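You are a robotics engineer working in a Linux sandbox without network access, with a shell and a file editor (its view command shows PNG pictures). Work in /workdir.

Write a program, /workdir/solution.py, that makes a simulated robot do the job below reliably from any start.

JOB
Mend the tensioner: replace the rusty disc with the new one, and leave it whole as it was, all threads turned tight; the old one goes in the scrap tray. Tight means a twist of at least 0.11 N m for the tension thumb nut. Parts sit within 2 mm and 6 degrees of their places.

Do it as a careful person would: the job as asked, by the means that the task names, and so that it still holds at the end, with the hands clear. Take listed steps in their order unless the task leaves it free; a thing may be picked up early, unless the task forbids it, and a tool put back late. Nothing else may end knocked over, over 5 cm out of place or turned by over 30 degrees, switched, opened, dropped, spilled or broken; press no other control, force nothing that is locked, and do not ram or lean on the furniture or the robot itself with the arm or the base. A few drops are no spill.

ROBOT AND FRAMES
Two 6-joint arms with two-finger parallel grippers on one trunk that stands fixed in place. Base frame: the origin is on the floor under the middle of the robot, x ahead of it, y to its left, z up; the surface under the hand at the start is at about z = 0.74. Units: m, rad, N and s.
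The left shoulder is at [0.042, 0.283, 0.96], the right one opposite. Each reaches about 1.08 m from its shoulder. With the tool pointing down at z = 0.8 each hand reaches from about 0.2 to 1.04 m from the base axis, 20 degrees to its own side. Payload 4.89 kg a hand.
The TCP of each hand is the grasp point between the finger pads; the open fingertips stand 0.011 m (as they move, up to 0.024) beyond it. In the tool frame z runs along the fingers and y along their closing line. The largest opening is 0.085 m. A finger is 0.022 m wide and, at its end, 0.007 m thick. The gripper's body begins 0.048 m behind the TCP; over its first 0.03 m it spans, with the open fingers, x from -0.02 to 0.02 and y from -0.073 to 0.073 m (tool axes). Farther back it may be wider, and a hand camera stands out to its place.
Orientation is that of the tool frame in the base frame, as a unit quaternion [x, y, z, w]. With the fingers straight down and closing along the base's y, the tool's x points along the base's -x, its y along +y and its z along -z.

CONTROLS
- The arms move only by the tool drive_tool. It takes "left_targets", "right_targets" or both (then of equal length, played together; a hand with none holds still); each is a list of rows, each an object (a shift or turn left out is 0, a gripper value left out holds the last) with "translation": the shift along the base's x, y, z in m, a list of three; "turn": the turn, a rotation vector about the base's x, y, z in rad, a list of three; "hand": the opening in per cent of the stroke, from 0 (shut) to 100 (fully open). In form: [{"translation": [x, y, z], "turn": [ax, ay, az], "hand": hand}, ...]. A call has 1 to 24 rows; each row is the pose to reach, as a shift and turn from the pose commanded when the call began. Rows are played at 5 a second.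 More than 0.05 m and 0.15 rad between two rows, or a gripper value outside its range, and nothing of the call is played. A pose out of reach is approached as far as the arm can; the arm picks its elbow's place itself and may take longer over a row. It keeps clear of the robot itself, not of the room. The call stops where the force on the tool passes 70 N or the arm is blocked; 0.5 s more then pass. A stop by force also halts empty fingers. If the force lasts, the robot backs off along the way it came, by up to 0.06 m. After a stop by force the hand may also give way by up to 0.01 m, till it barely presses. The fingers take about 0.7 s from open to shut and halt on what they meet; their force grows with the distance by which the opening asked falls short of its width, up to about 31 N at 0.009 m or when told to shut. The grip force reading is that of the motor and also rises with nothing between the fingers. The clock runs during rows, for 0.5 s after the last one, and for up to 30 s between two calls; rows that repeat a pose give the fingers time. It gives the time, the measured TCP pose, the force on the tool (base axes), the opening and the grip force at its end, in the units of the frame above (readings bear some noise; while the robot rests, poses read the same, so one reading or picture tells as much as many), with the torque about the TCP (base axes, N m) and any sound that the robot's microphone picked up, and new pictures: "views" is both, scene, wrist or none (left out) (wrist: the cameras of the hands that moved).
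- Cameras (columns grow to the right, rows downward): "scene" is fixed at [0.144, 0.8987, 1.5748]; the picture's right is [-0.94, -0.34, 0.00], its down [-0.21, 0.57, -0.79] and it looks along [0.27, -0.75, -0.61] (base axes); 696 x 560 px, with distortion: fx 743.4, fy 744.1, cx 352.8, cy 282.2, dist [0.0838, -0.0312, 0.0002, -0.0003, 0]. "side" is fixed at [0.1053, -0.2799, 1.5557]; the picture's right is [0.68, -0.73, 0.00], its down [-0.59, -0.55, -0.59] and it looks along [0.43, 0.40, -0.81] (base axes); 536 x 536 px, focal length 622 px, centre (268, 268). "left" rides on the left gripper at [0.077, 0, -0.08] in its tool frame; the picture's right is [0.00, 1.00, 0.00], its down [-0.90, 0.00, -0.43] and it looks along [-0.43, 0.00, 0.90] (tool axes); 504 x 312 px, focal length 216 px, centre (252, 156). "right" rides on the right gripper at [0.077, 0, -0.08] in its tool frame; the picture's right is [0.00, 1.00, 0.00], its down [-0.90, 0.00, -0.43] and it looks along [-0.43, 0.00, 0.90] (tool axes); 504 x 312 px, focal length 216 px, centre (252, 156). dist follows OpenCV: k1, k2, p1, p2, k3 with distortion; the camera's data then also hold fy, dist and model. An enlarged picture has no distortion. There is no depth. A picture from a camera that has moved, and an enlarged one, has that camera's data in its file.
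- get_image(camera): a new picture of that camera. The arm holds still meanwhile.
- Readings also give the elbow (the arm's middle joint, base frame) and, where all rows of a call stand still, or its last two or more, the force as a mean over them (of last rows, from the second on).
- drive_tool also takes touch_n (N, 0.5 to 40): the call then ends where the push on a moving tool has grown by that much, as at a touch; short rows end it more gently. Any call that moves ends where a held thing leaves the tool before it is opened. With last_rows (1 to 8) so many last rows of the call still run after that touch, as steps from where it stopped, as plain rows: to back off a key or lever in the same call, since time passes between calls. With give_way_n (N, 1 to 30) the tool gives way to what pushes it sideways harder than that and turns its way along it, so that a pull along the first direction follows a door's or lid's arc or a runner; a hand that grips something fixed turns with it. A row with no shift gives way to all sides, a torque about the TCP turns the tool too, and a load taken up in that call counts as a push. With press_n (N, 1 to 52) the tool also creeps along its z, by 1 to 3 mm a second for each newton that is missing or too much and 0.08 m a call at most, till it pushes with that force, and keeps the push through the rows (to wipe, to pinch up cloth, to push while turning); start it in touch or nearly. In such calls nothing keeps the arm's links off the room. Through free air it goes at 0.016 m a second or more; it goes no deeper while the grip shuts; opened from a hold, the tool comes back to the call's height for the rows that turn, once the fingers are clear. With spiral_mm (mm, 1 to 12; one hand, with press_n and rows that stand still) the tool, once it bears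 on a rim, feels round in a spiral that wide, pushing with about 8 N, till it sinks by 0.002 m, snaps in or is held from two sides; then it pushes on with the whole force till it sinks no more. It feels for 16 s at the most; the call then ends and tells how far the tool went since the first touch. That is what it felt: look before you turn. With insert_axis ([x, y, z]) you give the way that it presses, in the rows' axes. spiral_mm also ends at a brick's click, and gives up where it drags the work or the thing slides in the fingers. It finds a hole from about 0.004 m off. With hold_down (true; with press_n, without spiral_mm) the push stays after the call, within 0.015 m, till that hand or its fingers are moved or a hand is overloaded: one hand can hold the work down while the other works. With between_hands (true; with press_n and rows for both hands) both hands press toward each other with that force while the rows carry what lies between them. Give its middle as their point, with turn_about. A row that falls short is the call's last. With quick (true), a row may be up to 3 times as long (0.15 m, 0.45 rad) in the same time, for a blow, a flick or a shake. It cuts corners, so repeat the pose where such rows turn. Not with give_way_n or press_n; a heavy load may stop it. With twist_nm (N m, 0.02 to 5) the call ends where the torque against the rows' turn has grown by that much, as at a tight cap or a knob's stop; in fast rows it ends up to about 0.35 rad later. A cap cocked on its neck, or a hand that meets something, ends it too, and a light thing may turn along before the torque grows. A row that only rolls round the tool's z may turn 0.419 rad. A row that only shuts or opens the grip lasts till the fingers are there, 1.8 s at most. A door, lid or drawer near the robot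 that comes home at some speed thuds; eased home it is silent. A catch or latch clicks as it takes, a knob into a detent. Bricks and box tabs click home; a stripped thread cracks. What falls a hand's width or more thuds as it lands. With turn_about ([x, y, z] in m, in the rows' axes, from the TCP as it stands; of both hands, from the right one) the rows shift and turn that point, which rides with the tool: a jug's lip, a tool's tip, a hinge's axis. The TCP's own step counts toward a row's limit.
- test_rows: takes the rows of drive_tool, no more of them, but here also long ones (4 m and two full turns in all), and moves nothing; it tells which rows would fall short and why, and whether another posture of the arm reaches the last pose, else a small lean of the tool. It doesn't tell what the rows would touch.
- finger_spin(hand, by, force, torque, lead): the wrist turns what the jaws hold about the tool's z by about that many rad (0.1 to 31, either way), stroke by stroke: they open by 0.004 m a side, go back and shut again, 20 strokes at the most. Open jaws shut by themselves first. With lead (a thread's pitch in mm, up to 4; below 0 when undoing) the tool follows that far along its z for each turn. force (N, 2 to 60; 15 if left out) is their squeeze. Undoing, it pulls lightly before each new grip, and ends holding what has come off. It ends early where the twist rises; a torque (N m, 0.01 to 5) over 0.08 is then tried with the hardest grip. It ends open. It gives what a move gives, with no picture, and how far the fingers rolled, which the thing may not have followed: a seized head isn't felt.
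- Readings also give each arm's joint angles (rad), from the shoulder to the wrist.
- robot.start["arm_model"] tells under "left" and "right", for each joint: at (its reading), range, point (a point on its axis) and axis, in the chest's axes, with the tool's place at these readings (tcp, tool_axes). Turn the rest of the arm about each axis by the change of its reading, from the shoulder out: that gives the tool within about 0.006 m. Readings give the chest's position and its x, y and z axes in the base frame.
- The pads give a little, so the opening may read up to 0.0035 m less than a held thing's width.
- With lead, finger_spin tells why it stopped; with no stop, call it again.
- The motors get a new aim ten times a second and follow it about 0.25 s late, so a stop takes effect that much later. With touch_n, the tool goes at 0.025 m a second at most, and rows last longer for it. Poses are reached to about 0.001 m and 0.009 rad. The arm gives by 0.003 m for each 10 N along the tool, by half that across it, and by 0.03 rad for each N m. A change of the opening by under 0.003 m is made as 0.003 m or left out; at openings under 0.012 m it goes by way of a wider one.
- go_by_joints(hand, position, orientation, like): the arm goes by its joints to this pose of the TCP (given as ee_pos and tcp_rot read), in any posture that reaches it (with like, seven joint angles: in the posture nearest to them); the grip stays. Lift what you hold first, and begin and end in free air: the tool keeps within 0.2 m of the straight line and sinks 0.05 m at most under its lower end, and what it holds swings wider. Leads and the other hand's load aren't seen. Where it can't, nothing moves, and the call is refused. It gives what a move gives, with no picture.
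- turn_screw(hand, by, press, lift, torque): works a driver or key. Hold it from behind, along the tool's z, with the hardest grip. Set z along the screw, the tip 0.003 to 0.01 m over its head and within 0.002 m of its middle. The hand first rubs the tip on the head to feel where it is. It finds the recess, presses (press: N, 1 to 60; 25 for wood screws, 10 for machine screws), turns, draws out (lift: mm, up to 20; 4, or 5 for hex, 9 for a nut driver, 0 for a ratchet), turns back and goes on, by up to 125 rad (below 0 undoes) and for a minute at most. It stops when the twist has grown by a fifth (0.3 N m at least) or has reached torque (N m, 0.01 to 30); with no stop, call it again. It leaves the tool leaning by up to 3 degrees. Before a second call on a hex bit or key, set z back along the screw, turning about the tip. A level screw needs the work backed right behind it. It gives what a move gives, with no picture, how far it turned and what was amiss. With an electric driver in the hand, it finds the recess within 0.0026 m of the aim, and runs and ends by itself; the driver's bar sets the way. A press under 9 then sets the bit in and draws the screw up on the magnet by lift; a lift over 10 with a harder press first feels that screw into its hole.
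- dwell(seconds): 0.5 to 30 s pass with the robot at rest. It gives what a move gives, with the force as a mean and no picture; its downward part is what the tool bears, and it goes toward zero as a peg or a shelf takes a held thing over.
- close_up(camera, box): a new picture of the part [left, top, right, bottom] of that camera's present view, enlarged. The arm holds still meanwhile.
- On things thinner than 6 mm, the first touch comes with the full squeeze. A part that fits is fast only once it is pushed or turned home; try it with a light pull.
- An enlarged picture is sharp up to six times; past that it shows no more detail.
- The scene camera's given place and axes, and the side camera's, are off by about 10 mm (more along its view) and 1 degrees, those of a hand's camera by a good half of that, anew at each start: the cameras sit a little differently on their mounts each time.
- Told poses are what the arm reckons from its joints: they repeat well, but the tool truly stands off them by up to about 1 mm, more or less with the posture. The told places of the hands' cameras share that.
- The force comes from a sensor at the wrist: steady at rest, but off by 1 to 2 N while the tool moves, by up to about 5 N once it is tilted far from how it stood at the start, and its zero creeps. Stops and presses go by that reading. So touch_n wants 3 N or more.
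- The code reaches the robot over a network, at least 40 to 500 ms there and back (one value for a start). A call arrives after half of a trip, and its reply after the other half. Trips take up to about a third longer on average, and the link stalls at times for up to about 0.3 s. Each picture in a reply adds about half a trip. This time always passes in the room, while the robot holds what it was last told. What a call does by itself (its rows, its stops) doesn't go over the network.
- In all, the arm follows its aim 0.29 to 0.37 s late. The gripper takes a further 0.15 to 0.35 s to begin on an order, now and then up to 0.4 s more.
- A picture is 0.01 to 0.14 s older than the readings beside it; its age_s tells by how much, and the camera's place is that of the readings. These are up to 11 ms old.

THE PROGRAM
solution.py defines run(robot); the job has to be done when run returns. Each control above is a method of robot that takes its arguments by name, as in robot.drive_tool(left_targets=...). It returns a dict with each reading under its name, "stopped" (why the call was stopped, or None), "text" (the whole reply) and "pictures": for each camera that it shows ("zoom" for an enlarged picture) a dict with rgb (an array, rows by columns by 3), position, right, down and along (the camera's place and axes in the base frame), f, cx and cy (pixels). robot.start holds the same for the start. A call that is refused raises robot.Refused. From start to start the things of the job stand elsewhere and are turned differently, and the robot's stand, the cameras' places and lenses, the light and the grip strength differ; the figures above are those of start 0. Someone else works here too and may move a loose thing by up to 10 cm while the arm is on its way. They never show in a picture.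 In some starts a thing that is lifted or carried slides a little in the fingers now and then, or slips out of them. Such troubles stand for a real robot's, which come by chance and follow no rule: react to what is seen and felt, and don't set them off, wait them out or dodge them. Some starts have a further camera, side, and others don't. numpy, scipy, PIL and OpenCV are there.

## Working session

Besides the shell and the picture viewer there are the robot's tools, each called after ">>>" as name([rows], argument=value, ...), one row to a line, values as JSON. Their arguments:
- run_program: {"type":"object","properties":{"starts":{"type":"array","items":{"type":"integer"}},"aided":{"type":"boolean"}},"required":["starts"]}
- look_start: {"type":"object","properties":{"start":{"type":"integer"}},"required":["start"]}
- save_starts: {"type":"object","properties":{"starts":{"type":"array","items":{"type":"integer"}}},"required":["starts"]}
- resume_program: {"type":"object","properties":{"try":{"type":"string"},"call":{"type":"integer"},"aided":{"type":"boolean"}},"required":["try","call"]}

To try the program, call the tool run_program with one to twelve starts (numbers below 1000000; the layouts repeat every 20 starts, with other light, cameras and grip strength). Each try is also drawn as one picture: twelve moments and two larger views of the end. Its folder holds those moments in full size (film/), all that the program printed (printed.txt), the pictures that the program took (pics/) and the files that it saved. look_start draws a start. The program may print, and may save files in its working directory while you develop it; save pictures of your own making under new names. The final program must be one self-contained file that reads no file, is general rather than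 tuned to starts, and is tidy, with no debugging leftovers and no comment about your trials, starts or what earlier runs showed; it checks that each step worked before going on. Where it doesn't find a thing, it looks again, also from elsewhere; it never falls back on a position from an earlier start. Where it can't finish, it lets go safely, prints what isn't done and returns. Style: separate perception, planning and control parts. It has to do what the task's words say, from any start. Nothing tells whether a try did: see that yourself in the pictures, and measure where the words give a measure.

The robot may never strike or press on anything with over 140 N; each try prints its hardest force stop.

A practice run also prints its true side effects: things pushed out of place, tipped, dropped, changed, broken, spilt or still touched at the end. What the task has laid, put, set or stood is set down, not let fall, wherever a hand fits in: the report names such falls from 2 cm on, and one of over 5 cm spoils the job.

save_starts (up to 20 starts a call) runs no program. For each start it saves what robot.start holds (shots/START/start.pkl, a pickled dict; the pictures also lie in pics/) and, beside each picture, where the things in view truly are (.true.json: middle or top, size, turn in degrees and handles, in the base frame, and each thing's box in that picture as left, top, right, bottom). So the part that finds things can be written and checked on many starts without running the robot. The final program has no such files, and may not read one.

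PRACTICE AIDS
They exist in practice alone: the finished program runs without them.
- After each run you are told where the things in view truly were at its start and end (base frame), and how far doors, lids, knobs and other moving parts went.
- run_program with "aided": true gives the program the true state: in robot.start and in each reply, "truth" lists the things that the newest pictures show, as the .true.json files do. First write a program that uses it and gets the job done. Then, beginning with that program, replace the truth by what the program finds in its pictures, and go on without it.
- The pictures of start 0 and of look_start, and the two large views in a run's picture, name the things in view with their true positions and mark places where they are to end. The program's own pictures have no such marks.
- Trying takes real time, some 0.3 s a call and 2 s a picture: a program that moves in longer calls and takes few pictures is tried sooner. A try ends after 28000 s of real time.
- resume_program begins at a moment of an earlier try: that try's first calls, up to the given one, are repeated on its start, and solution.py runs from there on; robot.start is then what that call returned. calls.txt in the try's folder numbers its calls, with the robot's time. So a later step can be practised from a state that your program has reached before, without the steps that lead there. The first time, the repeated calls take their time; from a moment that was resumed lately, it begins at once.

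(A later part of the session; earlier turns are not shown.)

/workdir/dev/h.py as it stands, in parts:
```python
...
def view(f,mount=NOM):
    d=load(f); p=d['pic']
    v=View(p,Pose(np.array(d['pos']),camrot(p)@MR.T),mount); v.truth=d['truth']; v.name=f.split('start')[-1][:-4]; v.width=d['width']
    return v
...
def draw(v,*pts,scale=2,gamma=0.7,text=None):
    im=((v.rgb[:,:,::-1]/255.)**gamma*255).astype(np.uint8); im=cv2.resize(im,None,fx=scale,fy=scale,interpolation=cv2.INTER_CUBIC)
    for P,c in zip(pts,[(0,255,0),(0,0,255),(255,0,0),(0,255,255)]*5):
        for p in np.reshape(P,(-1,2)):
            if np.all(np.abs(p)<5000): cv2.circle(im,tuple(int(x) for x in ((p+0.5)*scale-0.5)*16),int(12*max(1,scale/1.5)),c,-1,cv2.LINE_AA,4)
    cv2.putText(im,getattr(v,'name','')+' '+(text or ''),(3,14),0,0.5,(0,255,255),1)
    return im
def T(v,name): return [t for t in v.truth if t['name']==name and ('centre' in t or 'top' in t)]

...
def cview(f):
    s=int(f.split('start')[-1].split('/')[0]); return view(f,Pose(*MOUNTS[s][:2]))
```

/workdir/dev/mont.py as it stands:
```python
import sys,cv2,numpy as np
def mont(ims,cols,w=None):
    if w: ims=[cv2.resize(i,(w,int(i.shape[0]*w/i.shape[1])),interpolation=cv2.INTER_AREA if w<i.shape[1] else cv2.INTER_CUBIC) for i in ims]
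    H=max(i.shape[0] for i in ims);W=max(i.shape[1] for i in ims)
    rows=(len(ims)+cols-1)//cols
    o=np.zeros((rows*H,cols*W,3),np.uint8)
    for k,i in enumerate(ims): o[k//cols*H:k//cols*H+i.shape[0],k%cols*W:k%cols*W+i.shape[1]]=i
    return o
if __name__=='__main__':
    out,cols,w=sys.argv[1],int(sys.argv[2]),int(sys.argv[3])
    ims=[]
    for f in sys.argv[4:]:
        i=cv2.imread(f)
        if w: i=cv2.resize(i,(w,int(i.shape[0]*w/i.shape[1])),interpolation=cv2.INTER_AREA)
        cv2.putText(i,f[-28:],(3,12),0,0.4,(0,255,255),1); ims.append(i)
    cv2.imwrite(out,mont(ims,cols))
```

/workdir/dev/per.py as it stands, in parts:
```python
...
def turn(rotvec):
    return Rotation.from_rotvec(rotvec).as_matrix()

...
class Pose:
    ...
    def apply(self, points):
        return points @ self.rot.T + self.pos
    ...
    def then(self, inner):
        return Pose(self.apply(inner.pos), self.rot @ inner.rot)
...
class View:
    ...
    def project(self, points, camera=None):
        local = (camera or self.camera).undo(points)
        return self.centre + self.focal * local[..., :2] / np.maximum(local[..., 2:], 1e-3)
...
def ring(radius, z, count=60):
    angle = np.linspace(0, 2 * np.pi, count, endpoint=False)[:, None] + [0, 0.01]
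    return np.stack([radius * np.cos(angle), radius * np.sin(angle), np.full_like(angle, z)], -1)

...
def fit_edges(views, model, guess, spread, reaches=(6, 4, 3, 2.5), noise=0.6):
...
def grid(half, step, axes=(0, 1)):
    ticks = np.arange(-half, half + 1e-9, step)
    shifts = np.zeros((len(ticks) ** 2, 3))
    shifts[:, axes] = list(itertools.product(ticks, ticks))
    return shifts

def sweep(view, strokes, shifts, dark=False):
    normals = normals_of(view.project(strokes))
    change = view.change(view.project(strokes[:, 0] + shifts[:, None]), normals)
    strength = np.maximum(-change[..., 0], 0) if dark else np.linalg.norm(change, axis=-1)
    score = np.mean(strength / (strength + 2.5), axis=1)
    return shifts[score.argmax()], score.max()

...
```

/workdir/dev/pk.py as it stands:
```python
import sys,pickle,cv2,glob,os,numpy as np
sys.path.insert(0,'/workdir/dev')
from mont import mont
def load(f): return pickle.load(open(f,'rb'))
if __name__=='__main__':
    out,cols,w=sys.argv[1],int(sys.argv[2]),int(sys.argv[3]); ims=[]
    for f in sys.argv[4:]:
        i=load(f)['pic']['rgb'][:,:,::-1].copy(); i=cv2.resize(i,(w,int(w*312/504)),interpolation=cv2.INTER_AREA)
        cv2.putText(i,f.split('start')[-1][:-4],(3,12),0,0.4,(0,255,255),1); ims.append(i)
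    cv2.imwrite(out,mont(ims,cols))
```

View /workdir/dev/m1.png

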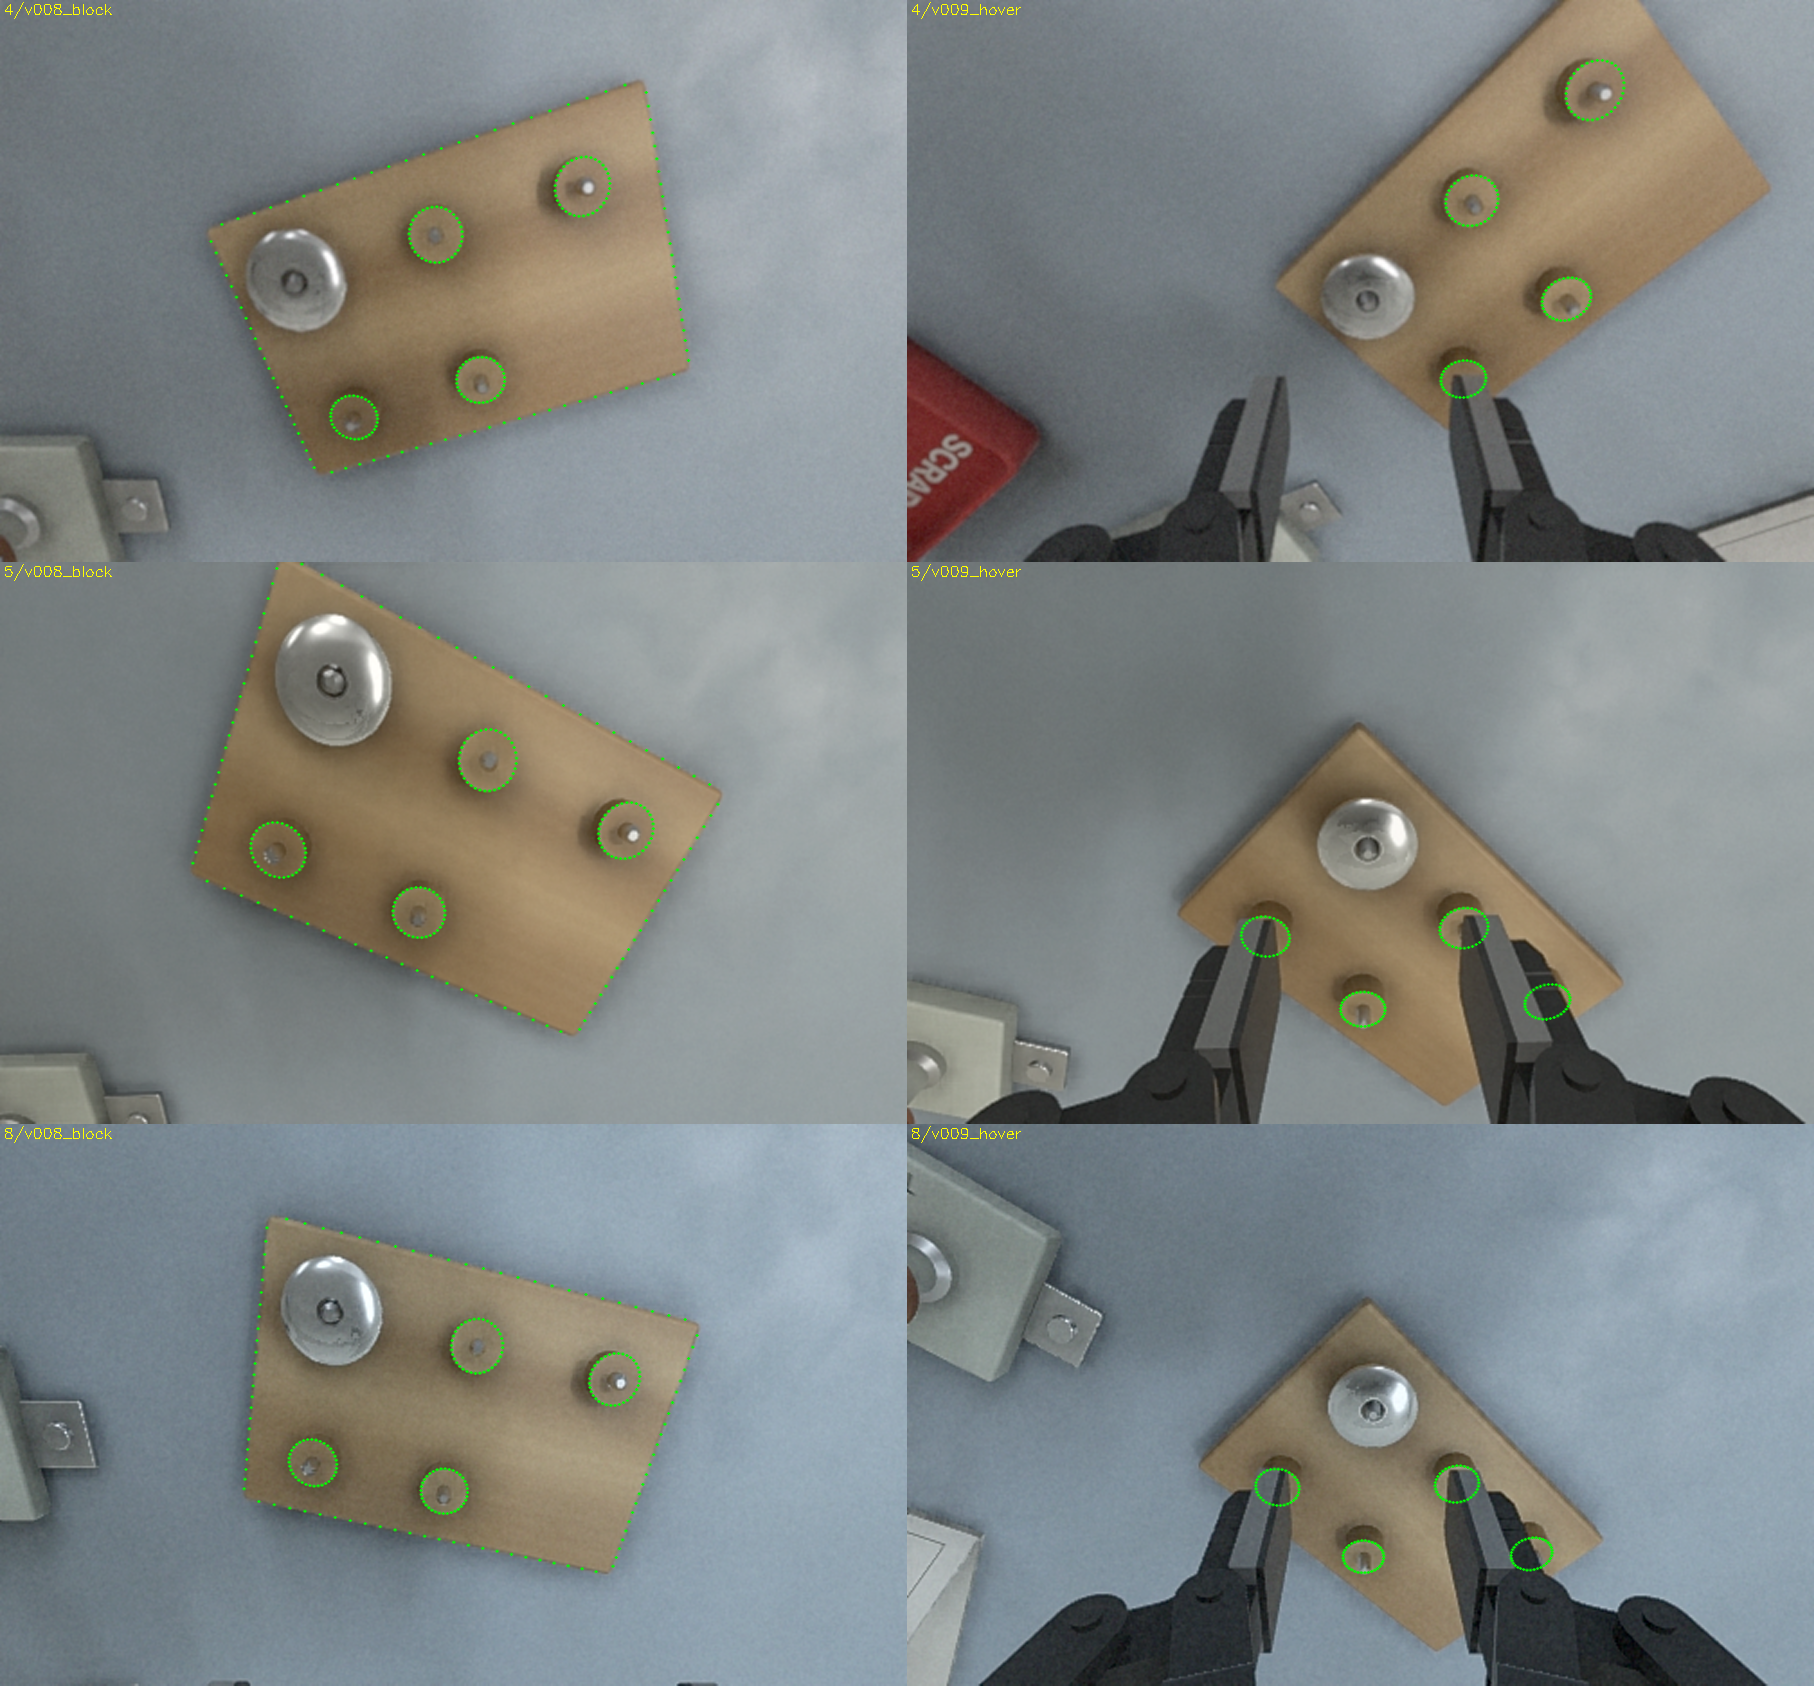

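```bash
cd /workdir && cat > /tmp/a.py <<'E'
import sys; sys.path.insert(0,'/workdir/dev')
from h import *
FLIP=turn([np.pi,0,0])
def arcs(r,z,side,lim=0.85,n=72):
    s=ring(r/1000,z/1000,n); a=ring(1,0,n)[:,0]
    keep=(np.abs(a[:,1])<lim) & (a[:,0]*side>=0) if side is not None else np.ones(n,bool)
    return s[keep]
G={'new':[(4.2,4.5,None),(15,2,0),(15,0,1)],'rusty':[(4.2,4.5,None),(15,2,-1),(15,0,1)],'upper':[(4.2,4.5,None),(15,4.5,0),(15,2.5,1)],
'washer':[(4.2,6,None),(12,6,0),(12,0,1)],'spring':[(3.7,18,None),(8,18,0),(8,0,1)],'nut':[(4.2,14,None),(13,12.8,-1),(13,1.2,1)]}
Z0={'new':18.3,'rusty':18.3,'upper':23,'washer':24,'spring':25.2,'nut':20.2}
ims=[]
for name in G:
  for f in sorted(glob.glob(f'runs/007*/v*_{name}.pkl'))+sorted(glob.glob(f'runs/010*/v010_{name}.pkl')):
    if f.split('/')[-1].count('_')>1 or 'v010_nut' in f: continue
    v=cview(f); g=np.array([x[:2] for x in G[name]],float)
    def strokes(p):
        gg=g.copy(); gg[0,0]+=p[5]; gg[1,1]+=p[6]; gg[2,1]+=p[7]
        loc=np.concatenate([arcs(r,z,x[2],n=72 if i else 36) for i,((r,z),x) in enumerate(zip(gg,G[name]))])
        return v.tool.then(Pose(p[:3],turn([p[3],p[4],0])@FLIP)).apply(loc)
    p0=np.r_[0,0,Z0[name]/1000,np.zeros(5)]
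    sh,sc=sweep(v,strokes(p0),grid(0.003,0.0002)@v.tool.rot.T); p0[:3]+=v.tool.rot.T@sh
    p,q=fit_edges([v],lambda p:[v.project(strokes(p))],p0,[0.002,0.002,0.003,0.003,0.003,0.3,0.5,0.5],(4,3,2.5,2))
    print(v.name,(p[:3]*1000).round(2),np.degrees(p[3:5]).round(1),p[5:].round(2),round(q,2),round(sc,2))
    if 'start1/' in f and len(ims)<12 and sum(name in i[0] for i in ims)<2: ims.append((name,draw(v,v.project(strokes(p))[:,0],scale=2.5)[100:-130,330:-330]))
cv2.imwrite('dev/m1.png',mont([i[1] for i in ims],4))
E
python3 /tmp/a.py
```

```text
1/v040_new [-0.9   0.01 19.21] [0.  0.1] [-0.09  0.48 -0.27] 0.91 0.7
1/v041_new [-1.02 -0.   19.43] [0.  0.1] [-0.05  0.58 -0.26] 0.75 0.57
2/v040_new [ 0.03  0.23 18.69] [0.1 0.1] [-0.11  0.5  -0.21] 0.91 0.71
2/v041_new [-0.14  0.19 18.99] [ 0. -0.] [-0.05  0.64 -0.15] 0.78 0.59
10/v010_new [ 1.38  0.05 18.58] [0.1 0.1] [-0.09  0.55 -0.25] 0.79 0.61
3/v010_new [ 0.92  0.14 18.19] [ 0.2 -0.1] [0.01 0.72 0.18] 0.85 0.6
4/v010_new [-0.06 -0.05 19.28] [ 0.1 -0.1] [-0.03  0.75 -0.19] 0.74 0.57
5/v010_new [-0.66  0.08 18.83] [0.2 0. ] [-0.09  0.49 -0.35] 0.88 0.66
6/v010_new [-0.99  0.03 18.3 ] [0.1 0. ] [-0.1   0.54 -0.25] 0.88 0.68
7/v010_new [ 0.04  0.12 18.55] [-0.   0.1] [-0.12  0.51 -0.34] 0.91 0.68
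8/v010_new [-0.4  -0.05 18.38] [-0.1  0. ] [-0.15  0.45 -0.29] 0.91 0.73
9/v010_new [ 1.19  0.15 18.24] [-0. -0.] [-0.09  0.54 -0.17] 0.77 0.6
1/v031_rusty [-0.56 -0.02 17.96] [ 0.2 -0. ] [-0.14  0.34 -0.1 ] 0.75 0.63
1/v034_rusty [-0.44 -0.   17.8 ] [ 0.2 -0. ] [-0.15  0.32 -0.07] 0.76 0.64
2/v031_rusty [ 0.43  0.21 18.01] [-0.2  0. ] [-0.12  0.18 -0.05] 0.75 0.65
2/v034_rusty [ 0.48  0.22 17.95] [-0.2 -0. ] [-0.15  0.17 -0.03] 0.74 0.66
1/v026_upper [-0.13  0.   23.02] [-0.1  0. ] [-0.06  0.01 -0.57] 0.85 0.6
1/v028_upper [-0.08 -0.   22.91] [-0.1 -0. ] [-0.08 -0.04 -0.59] 0.9 0.71
1/v046_upper [-1.48  0.   22.72] [ 0. -0.] [-0.06  0.01 -0.54] 0.86 0.67
1/v047_upper [-1.58  0.01 22.86] [ 0.1 -0.1] [-0.04  0.01 -0.67] 0.84 0.61
2/v026_upper [ 0.68  0.18 23.26] [0.1 0. ] [-0.06 -0.06 -0.62] 0.81 0.58
2/v028_upper [ 0.62  0.19 22.66] [0.2 0. ] [-0.07 -0.04 -0.65] 0.9 0.66
2/v046_upper [-0.76  0.19 22.94] [ 0.3 -0. ] [-0.06 -0.01 -0.59] 0.84 0.64
2/v047_upper [-0.71  0.17 22.85] [ 0.3 -0. ] [-0.06 -0.05 -0.61] 0.83 0.59
1/v021_washer [-0.61 -0.   24.46] [0. 0.] [-0.07 -0.13  0.88] 0.95 0.74
1/v023_washer [-0.48 -0.   24.37] [0. 0.] [-0.05  0.02  0.97] 0.96 0.69
2/v021_washer [-0.13  0.18 24.76] [-0.   0.1] [-0.06 -0.14  0.83] 0.95 0.72
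2/v023_washer [-0.03  0.19 24.71] [-0.   0.1] [-0.05 -0.01  0.89] 0.93 0.66
1/v016_spring [-0.29  0.   25.8 ] [0.  0.1] [-0.09 -0.01 -0.27] 0.89 0.69
1/v018_spring [-0.24 -0.02 25.76] [0.  0.1] [-0.11  0.   -0.18] 0.88 0.73
2/v016_spring [ 0.32  0.19 25.52] [0. 0.] [-0.09 -0.01 -0.13] 0.89 0.68
2/v018_spring [ 0.4   0.21 24.92] [0. 0.] [-0.1   0.01 -0.04] 0.84 0.7
1/v011_nut [-0.44 -0.01 21.46] [-0.1 -0. ] [-0.15  0.03 -0.21] 0.81 0.56
1/v013_nut [-0.4   0.01 21.33] [-0.1  0. ] [-0.22 -0.01 -0.24] 0.89 0.59
2/v011_nut [-0.49  0.24 20.88] [ 0.1 -0. ] [-0.18  0.   -0.41] 0.8 0.6
2/v013_nut [-0.43  0.24 20.78] [0.1 0. ] [-0.22  0.01 -0.4 ] 0.86 0.63
```

View /workdir/dev/m1.png

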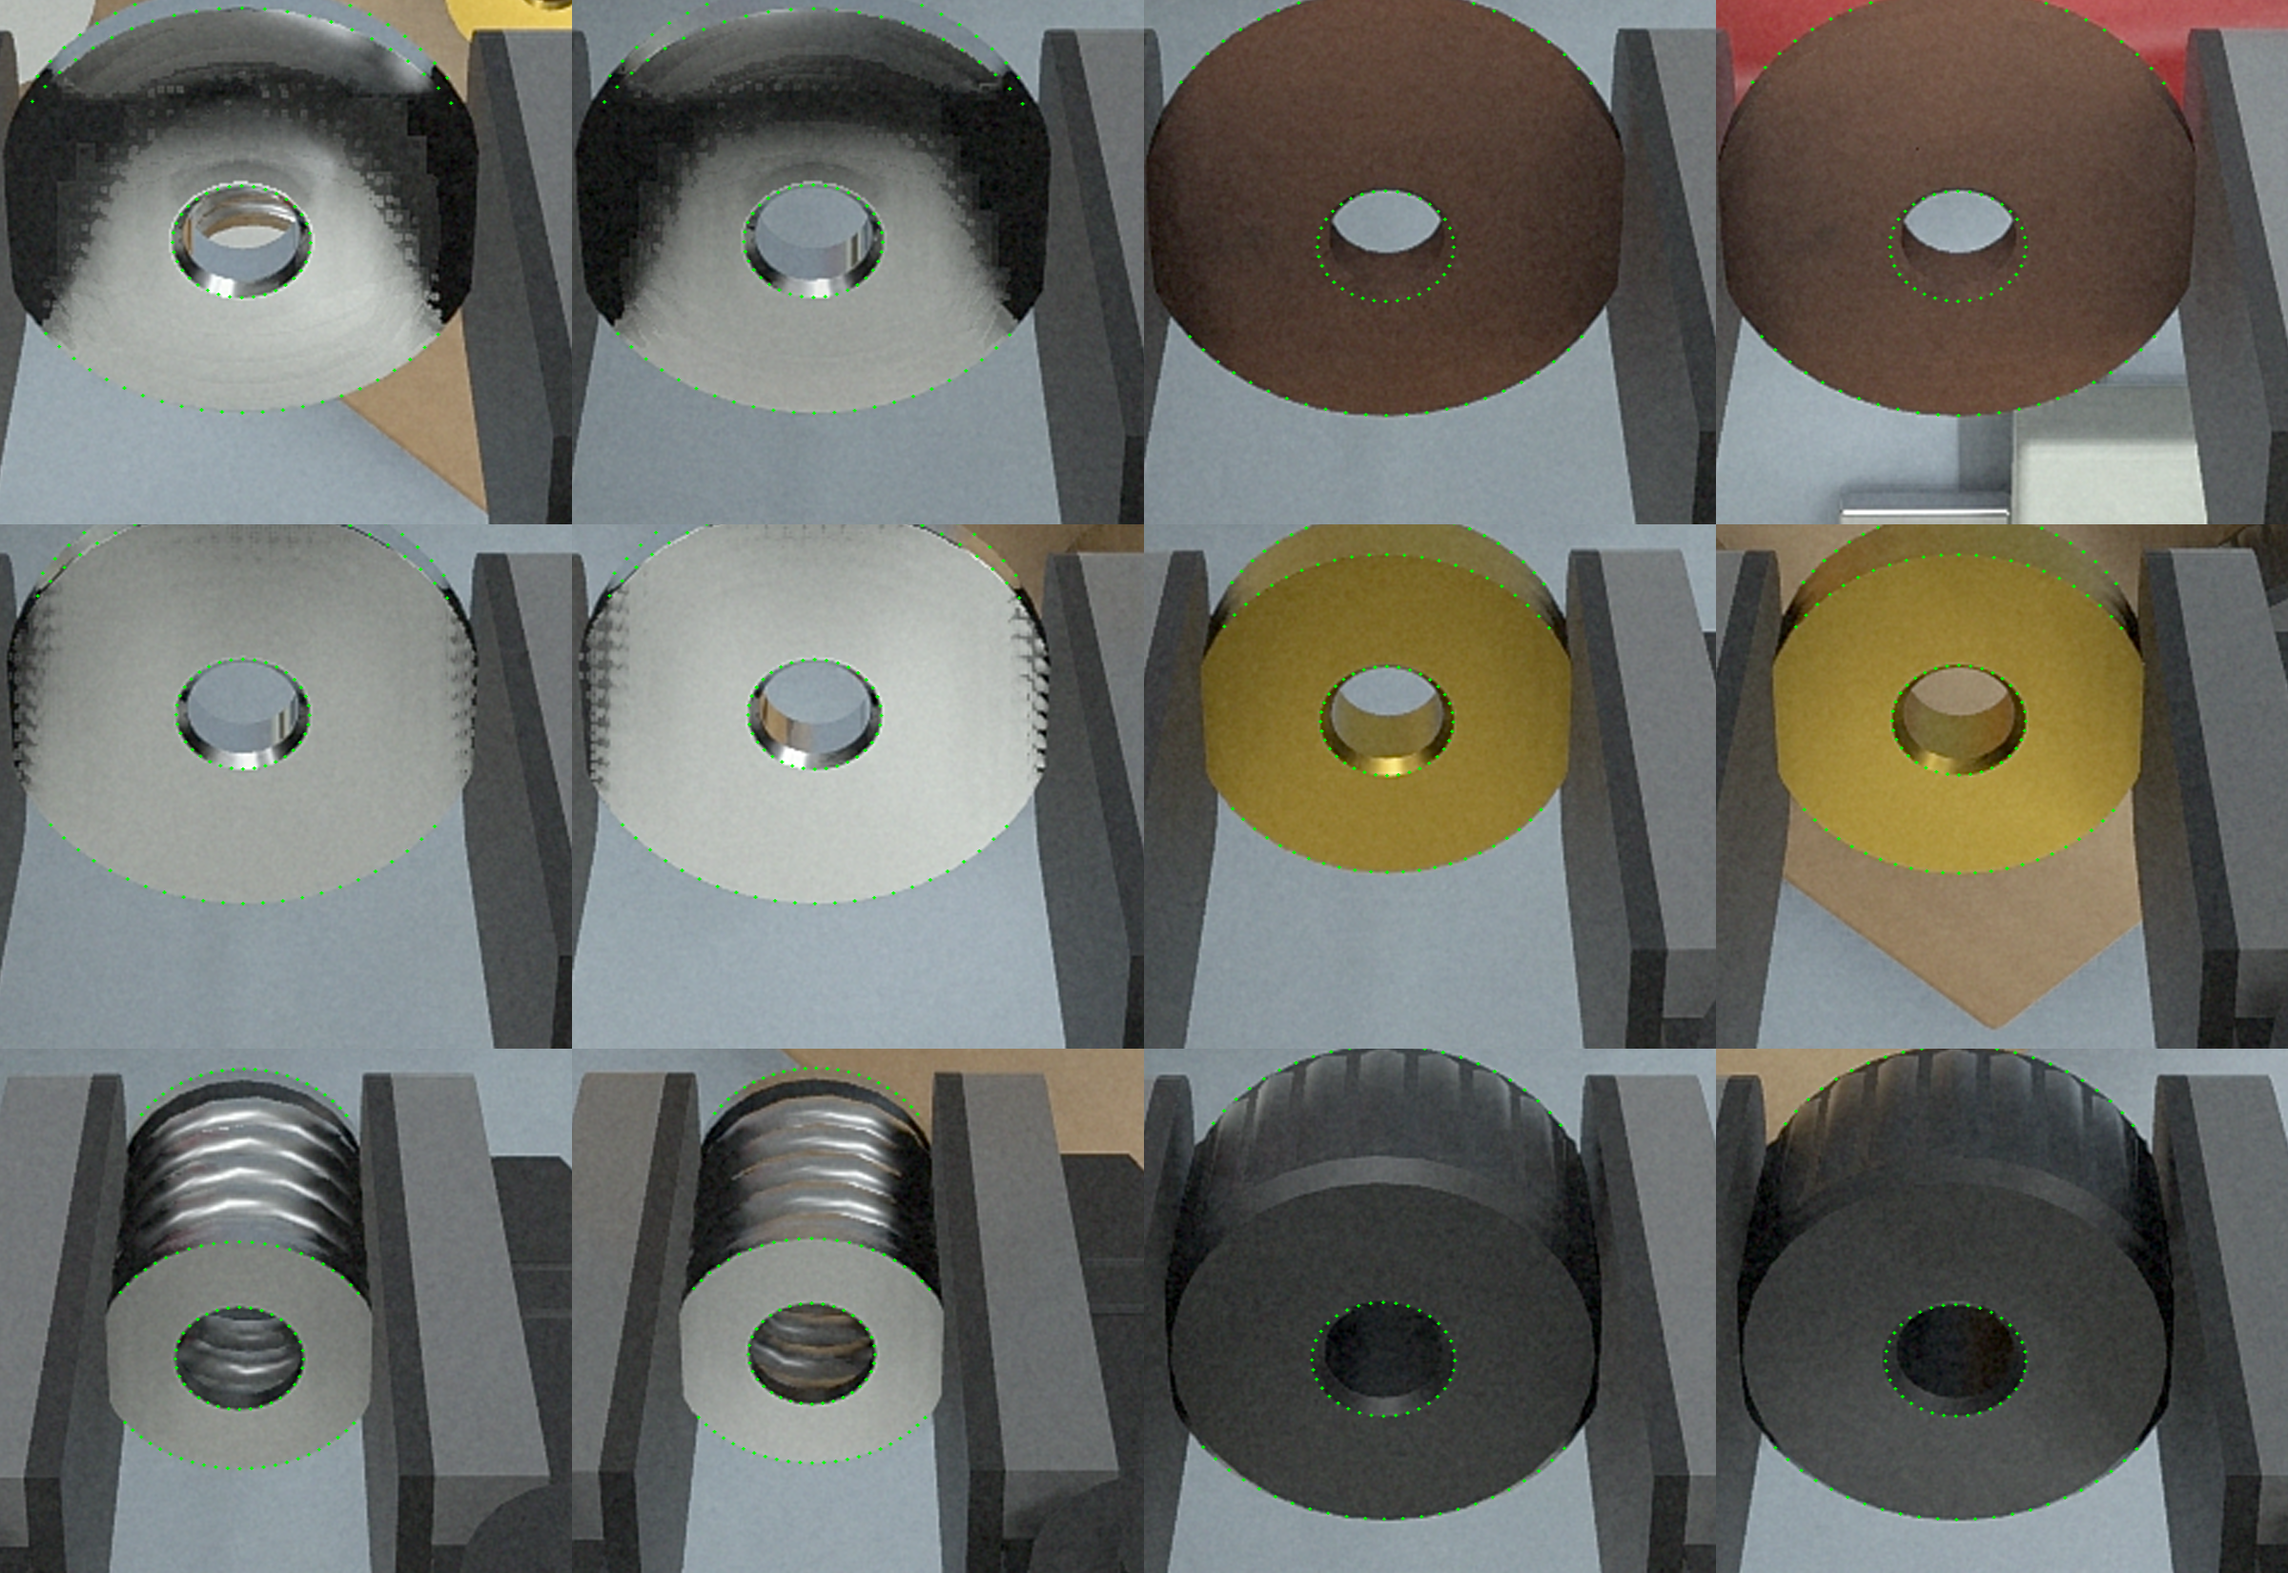

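```bash
cd /workdir && cat >> dev/per.py <<'E'

FLIP = turn([np.pi, 0, 0])
EDGES={'new':[(4.13,4.5,'all'),(15,2.6,'both'),(15,0,'near')],'rusty':[(4.1,4.5,'all'),(15,2.6,'far'),(15,0,'near')],'upper':[(4.13,4.5,'all'),(15,4.5,'both'),(15,1.9,'near')],
'washer':[(4.13,6,'all'),(12,6,'both'),(12,0.9,'near')],'spring':[(3.6,18,'all'),(8,18,'both'),(8,0,'near')],'nut':[(4.05,14,'all'),(13,12.8,'far'),(13,1.0,'near')]}
def held_strokes(edges):
    arcs = []
    for radius, z, side in edges:
        circle = ring(radius / 1000, z / 1000, 40 if side == "all" else 72)
        x, y = circle[:, 0, :2].T / (radius / 1000)
        free = np.abs(y) < 0.85
        arcs.append(circle[{"all": x < 2, "both": free, "near": free & (x > 0), "far": free & (x < 0)}[side]])
    return np.concatenate(arcs)

def measure_held(view, edges, depth):
    strokes = held_strokes(edges)
    def pose(p):
        return Pose(np.array(p[:3]), turn([0, p[3], 0]) @ FLIP)
    across = np.arange(-0.014, 0.014, 0.0002)[:, None] * view.tool.rot[:, 0]
    trials = []
    for slide, tilt in itertools.product(np.arange(-0.01, 0.0081, 0.002), np.radians(np.arange(-24, 25, 4))):
        shift, score = sweep(view, view.tool.then(pose([0, 0, depth + slide, tilt])).apply(strokes), across)
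        trials.append((score, [shift @ view.tool.rot[:, 0], 0, depth + slide, tilt]))
    score, start = max(trials)
    p, quality = fit_edges([view], lambda p: [view.project(view.tool.then(pose(p)).apply(strokes))], start, [0.002, 0.001, 0.002, 0.05], (3, 2.5, 2, 2))
    measure_held.px=view.project(view.tool.then(pose(p)).apply(strokes))
    return p, quality, score
E
cat > /tmp/a.py <<'E'
import sys,time; sys.path.insert(0,'/workdir/dev')
from h import *
Z0={'new':18.3,'rusty':18.3,'upper':23,'washer':24,'spring':25.2,'nut':20.2}
ims=[]
for name in EDGES:
  for f in sorted(glob.glob(f'runs/007*/v*_{name}.pkl'))+sorted(glob.glob(f'runs/010*[5-7]/v*_{name}.pkl')):
    if f.split('/')[-1].count('_')>1 or 'v010_nut' in f: continue
    v=cview(f); t=time.time()
    p,q,sc=measure_held(v,EDGES[name],Z0[name]/1000)
    print(v.name,(p[:3]*1000).round(2),np.degrees(p[3]).round(1),round(q,2),round(sc,2),round(time.time()-t,2))
for f in ['runs/007_start1/v010_nut.pkl','runs/007_start1/v015_post_spring.pkl','runs/007_start1/v036_post_bare.pkl']:
    print([np.round(measure_held(cview(f),EDGES[n],Z0[n]/1000)[1:],2) for n in EDGES])
E
python3 /tmp/a.py
```

```text
1/v040_new [-0.34  0.02 18.6 ] 0.9 0.91 0.73 0.19
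1/v041_new [-0.63  0.01 18.94] 0.5 0.77 0.6 0.18
2/v040_new [ 0.59  0.23 18.05] 0.9 0.92 0.69 0.19
2/v041_new [ 0.04  0.2  18.75] 0.0 0.78 0.61 0.17
5/v010_new [-0.02  0.09 18.17] 0.6 0.88 0.71 0.18
5/v011_new [-0.3   0.08 18.49] -0.1 0.81 0.67 0.17
5/v012_new [-0.33  0.11 18.57] 0.3 0.84 0.67 0.17
5/v015_new [-0.39  0.03 18.5 ] 0.3 0.77 0.62 0.2
5/v016_new [-0.31  0.04 18.39] 0.0 0.8 0.67 0.19
5/v017_new [-0.33  0.04 18.41] 0.1 0.82 0.71 0.2
5/v020_new [ 0.1   0.02 18.54] 0.8 0.86 0.69 0.2
5/v021_new [-0.08  0.03 18.77] 0.1 0.78 0.65 0.2
5/v022_new [-0.01  0.01 18.73] 0.6 0.85 0.64 0.2
6/v010_new [-0.36  0.04 17.68] 0.7 0.88 0.74 0.19
6/v011_new [-0.7   0.06 18.05] 0.1 0.84 0.67 0.2
6/v012_new [-0.75  0.05 18.15] 0.2 0.83 0.67 0.18
6/v015_new [-0.15  0.09 18.22] 0.2 0.8 0.64 0.19
6/v016_new [-1.44  0.11 15.79] 0.6 0.86 0.67 0.19
6/v017_new [-1.26  0.11 13.82] 1.0 0.79 0.69 0.2
6/v020_new [ 1.86  0.08 17.91] 0.8 0.85 0.73 0.22
6/v021_new [ 1.51  0.09 18.27] 0.0 0.84 0.68 0.19
6/v022_new [ 1.64  0.08 18.2 ] 0.6 0.84 0.67 0.18
7/v010_new [ 0.75  0.15 17.86] 0.8 0.88 0.72 0.21
7/v011_new [ 0.41  0.09 18.22] 0.2 0.81 0.65 0.18
7/v012_new [ 0.43  0.13 18.25] 0.5 0.83 0.65 0.19
7/v015_new [ 0.17  0.1  17.77] 0.4 0.77 0.64 0.2
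7/v016_new [ 0.06  0.08 17.84] -0.1 0.76 0.65 0.17
7/v017_new [ 0.01  0.11 17.87] -0.2 0.84 0.72 0.21
7/v020_new [ 1.71  0.19 17.94] 0.8 0.84 0.71 0.19
7/v021_new [ 1.48  0.11 18.15] 0.2 0.83 0.67 0.18
7/v022_new [ 1.49  0.18 18.2 ] 0.4 0.86 0.63 0.2
1/v031_rusty [-0.3   0.02 17.77] 0.8 0.73 0.67 0.17
1/v034_rusty [-0.2   0.   17.64] 0.9 0.73 0.67 0.18
2/v031_rusty [ 0.58  0.19 18.04] 1.1 0.74 0.63 0.13
2/v034_rusty [ 0.6   0.21 18.01] 1.2 0.72 0.64 0.13
1/v026_upper [-0.16 -0.   23.04] -0.0 0.86 0.64 0.18
1/v028_upper [-0.14 -0.01 23.  ] -0.0 0.91 0.74 0.22
1/v046_upper [-1.58  0.01 22.84] -0.2 0.89 0.7 0.22
1/v047_upper [-1.55  0.01 22.81] -0.1 0.83 0.64 0.19
2/v026_upper [ 0.79  0.18 23.16] 0.2 0.81 0.59 0.19
2/v028_upper [ 0.75  0.21 22.52] 0.2 0.89 0.68 0.24
2/v046_upper [-0.87  0.22 23.09] -0.2 0.85 0.64 0.23
2/v047_upper [-0.76  0.2  22.92] -0.1 0.84 0.6 0.21
1/v021_washer [-0.67  0.01 24.63] 0.1 0.95 0.8 0.18
1/v023_washer [-0.58  0.   24.47] -0.1 0.96 0.78 0.18
2/v021_washer [-0.02  0.18 24.74] 0.4 0.95 0.79 0.19
2/v023_washer [ 0.14  0.19 24.49] 0.3 0.93 0.73 0.19
1/v016_spring [ 0.09  0.01 25.49] 0.5 0.9 0.71 0.17
1/v018_spring [-0.02 -0.   25.59] 0.4 0.88 0.75 0.2
2/v016_spring [ 0.51  0.2  25.35] 0.2 0.89 0.66 0.2
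2/v018_spring [ 0.48  0.22 24.86] 0.1 0.85 0.68 0.19
1/v011_nut [-0.43 -0.03 21.41] -0.1 0.79 0.62 0.15
1/v013_nut [-0.41 -0.03 21.36] -0.1 0.89 0.67 0.16
2/v011_nut [-0.19  0.28 20.57] -0.1 0.8 0.54 0.15
2/v013_nut [-0.13  0.26 20.48] 0.2 0.87 0.59 0.17
[array([0.34, 0.35]), array([0.31, 0.34]), array([0.34, 0.34]), array([0.36, 0.39]), array([0.37, 0.34]), array([0.35, 0.37])]
[array([0.26, 0.31]), array([0.24, 0.28]), array([0.3 , 0.35]), array([0.3 , 0.36]), array([0.44, 0.42]), array([0.24, 0.3 ])]
[array([0.21, 0.24]), array([0.22, 0.23]), array([0.24, 0.23]), array([0.21, 0.24]), array([0.23, 0.24]), array([0.25, 0.22])]
```

```bash
cd /workdir; cat runs/009_start4/solution.py; cut -c1-260 runs/009_start4/printed.txt | head -90; head -20 runs/009_start4/calls.txt | cut -c1-250
```

```text
import sys; sys.path.insert(0,'/workdir/dev')
from aided import *
def run(robot):
    t0=time.time()
    a=Arm(robot,'left'); b=Arm(robot,'right')
    b.go([0.40,-0.50,1.12])
    a.go([0.48,0.05,1.10],DOWN,hold=2); a.look('over')
    S=np.array(a.find('rusty disc')[0]['centre'])*[1,1,0]
    def roll(by,step=0.41,dz=0,w=None,**kw):
        n=int(np.ceil(abs(by)/step)); ax=-a.R.apply([0,0,1])
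        rows=[dict(turn=list(ax*by*k/n),translation=list(ax*dz*k/n)) for k in list(range(1,n+1))+[n,n]]
        j=a.last['left_joint angles'][6]
        a.last=robot.drive_tool(left_targets=rows,**kw)
        if a.last['stopped'] or 'press_n' in kw: a.sync()
        else: a.R=Rot.from_rotvec(ax*by)*a.R; a.p=a.p+ax*dz
        return a.last['left_joint angles'][6]-j
    def series(by,n,tag):
        out=[];tot=0
        for k in range(n):
            tot+=roll(by); out.append((round(tot,3),a.last['left_torque'][2]))
            if 'crack' in a.last['text']: print(a.last['text']); break
        print(tag,out); a.inhand(tag); print([t['yaw'] for t in a.find('tension thumb nut')])
    a.go(S+Z(0.87),w=0.036,hold=2); a.go(S+Z(0.806+T),hold=1); a.grip(0); a.held=False
    series(0.012,10,'undo initial'); roll(0.3)
    a.spin(by=3,lead=1,force=20,torque=0.2); a.grip(0); a.held=False; a.inhand('x');print([t['yaw'] for t in a.find('tension thumb nut')])
    series(0.012,10,'undo mine'); roll(0.3)
    roll(-1,step=0.1,twist_nm=0.06)
    series(-0.025,16,'over')
    roll(-1.5); a.show('fast'); a.inhand('x');print([t['yaw'] for t in a.find('tension thumb nut')])
    a.grip(0.036); a.go(a.p+Z(0.04));a.look('end')
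    print('real',time.time()-t0)
grip t 10.7 [0.5648, 0.0637, 0.8289] yaw -0.0 F [0.7, 0.4, -0.1] Tz 0.01 w 0.026  
undo initial [(0.012, -0.07), (0.021, -0.02), (0.037, -0.05), (0.046, -0.03), (0.058, -0.05), (0.072, -0.03), (0.08, -0.03), (0.096, -0.03), (0.105, -0.02), (0.122, -0.02)]
    inhand undo initial tension spring [-0.3  0.2 28.9] tilt 0 w 0.026
    inhand undo initial tension thumb nut [-0.3  0.2 12.9] tilt 0 w 0.026
[-83.0, -90.0]
spin t 41.4 [0.5653, 0.0636, 0.8287] yaw 0.06 F [0.0, 0.2, 0.0] Tz 0.0 w 0.0388 the twist at the wrist rose to the torque asked for ['fingers rolled: 0.82', 'strokes: 2']
grip t 42.8 [0.5653, 0.0636, 0.8288] yaw 0.06 F [0.9, 0.8, 0.1] Tz 0.02 w 0.0248  
    inhand x tension spring [ 0.3  0.4 28.8] tilt 0 w 0.0248
    inhand x tension thumb nut [ 0.3  0.4 12.8] tilt 0 w 0.0248
[-106.0, -90.0]
undo mine [(0.009, -0.04), (0.024, -0.14), (0.033, -0.06), (0.051, -0.07), (0.058, -0.08), (0.073, -0.08), (0.08, -0.05), (0.098, -0.07), (0.105, -0.06), (0.122, -0.05)]
    inhand undo mine tension spring [ 0.4  0.4 28.7] tilt 0 w 0.0248
    inhand undo mine tension thumb nut [ 0.3  0.4 12.7] tilt 0 w 0.0248
[-100.0, -90.0]
over [(-0.019, 0.04), (-0.043, 0.02), (-0.07, 0.05), (-0.094, 0.03), (-0.115, 0.06), (-0.139, 0.02), (-0.166, 0.05), (-0.192, 0.06), (-0.216, 0.05), (-0.241, 0.04), (-0.267, 0.1), (-0.291, 0.03), (-0.317, 0.05), (-0.342, 0.05), (-0.361, 0.12), (-0.386, 0.15)]
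    inhand over tension spring [ 0.3  0.3 28.7] tilt 0 w 0.0248
    inhand over tension thumb nut [ 0.2  0.4 12.7] tilt 0 w 0.0248
[-105.0, -90.0]
fast t 82.2 [0.565, 0.0634, 0.8285] yaw -1.43 F [-1.4, 0.9, 1.6] Tz 0.08 w 0.0256  
    inhand x tension spring [ 0.6  0.  28.5] tilt 0 w 0.0256
    inhand x tension thumb nut [ 0.6  0.1 12.5] tilt 0 w 0.0256
[-129.0, -90.0]
real 186.17375874519348
1 2.7 s drive_tool
2 5.2 s drive_tool
3 5.4 s get_image
4 8.0 s drive_tool
5 9.3 s drive_tool
6 10.7 s drive_tool
7 12.0 s drive_tool
8 13.3 s drive_tool
9 14.6 s drive_tool
10 15.9 s drive_tool
11 17.3 s drive_tool
12 18.6 s drive_tool
13 19.9 s drive_tool
14 21.3 s drive_tool
15 22.6 s drive_tool
16 23.9 s drive_tool
17 24.0 s close_up
18 25.4 s drive_tool
19 41.4 s finger_spin
20 42.8 s drive_tool
```

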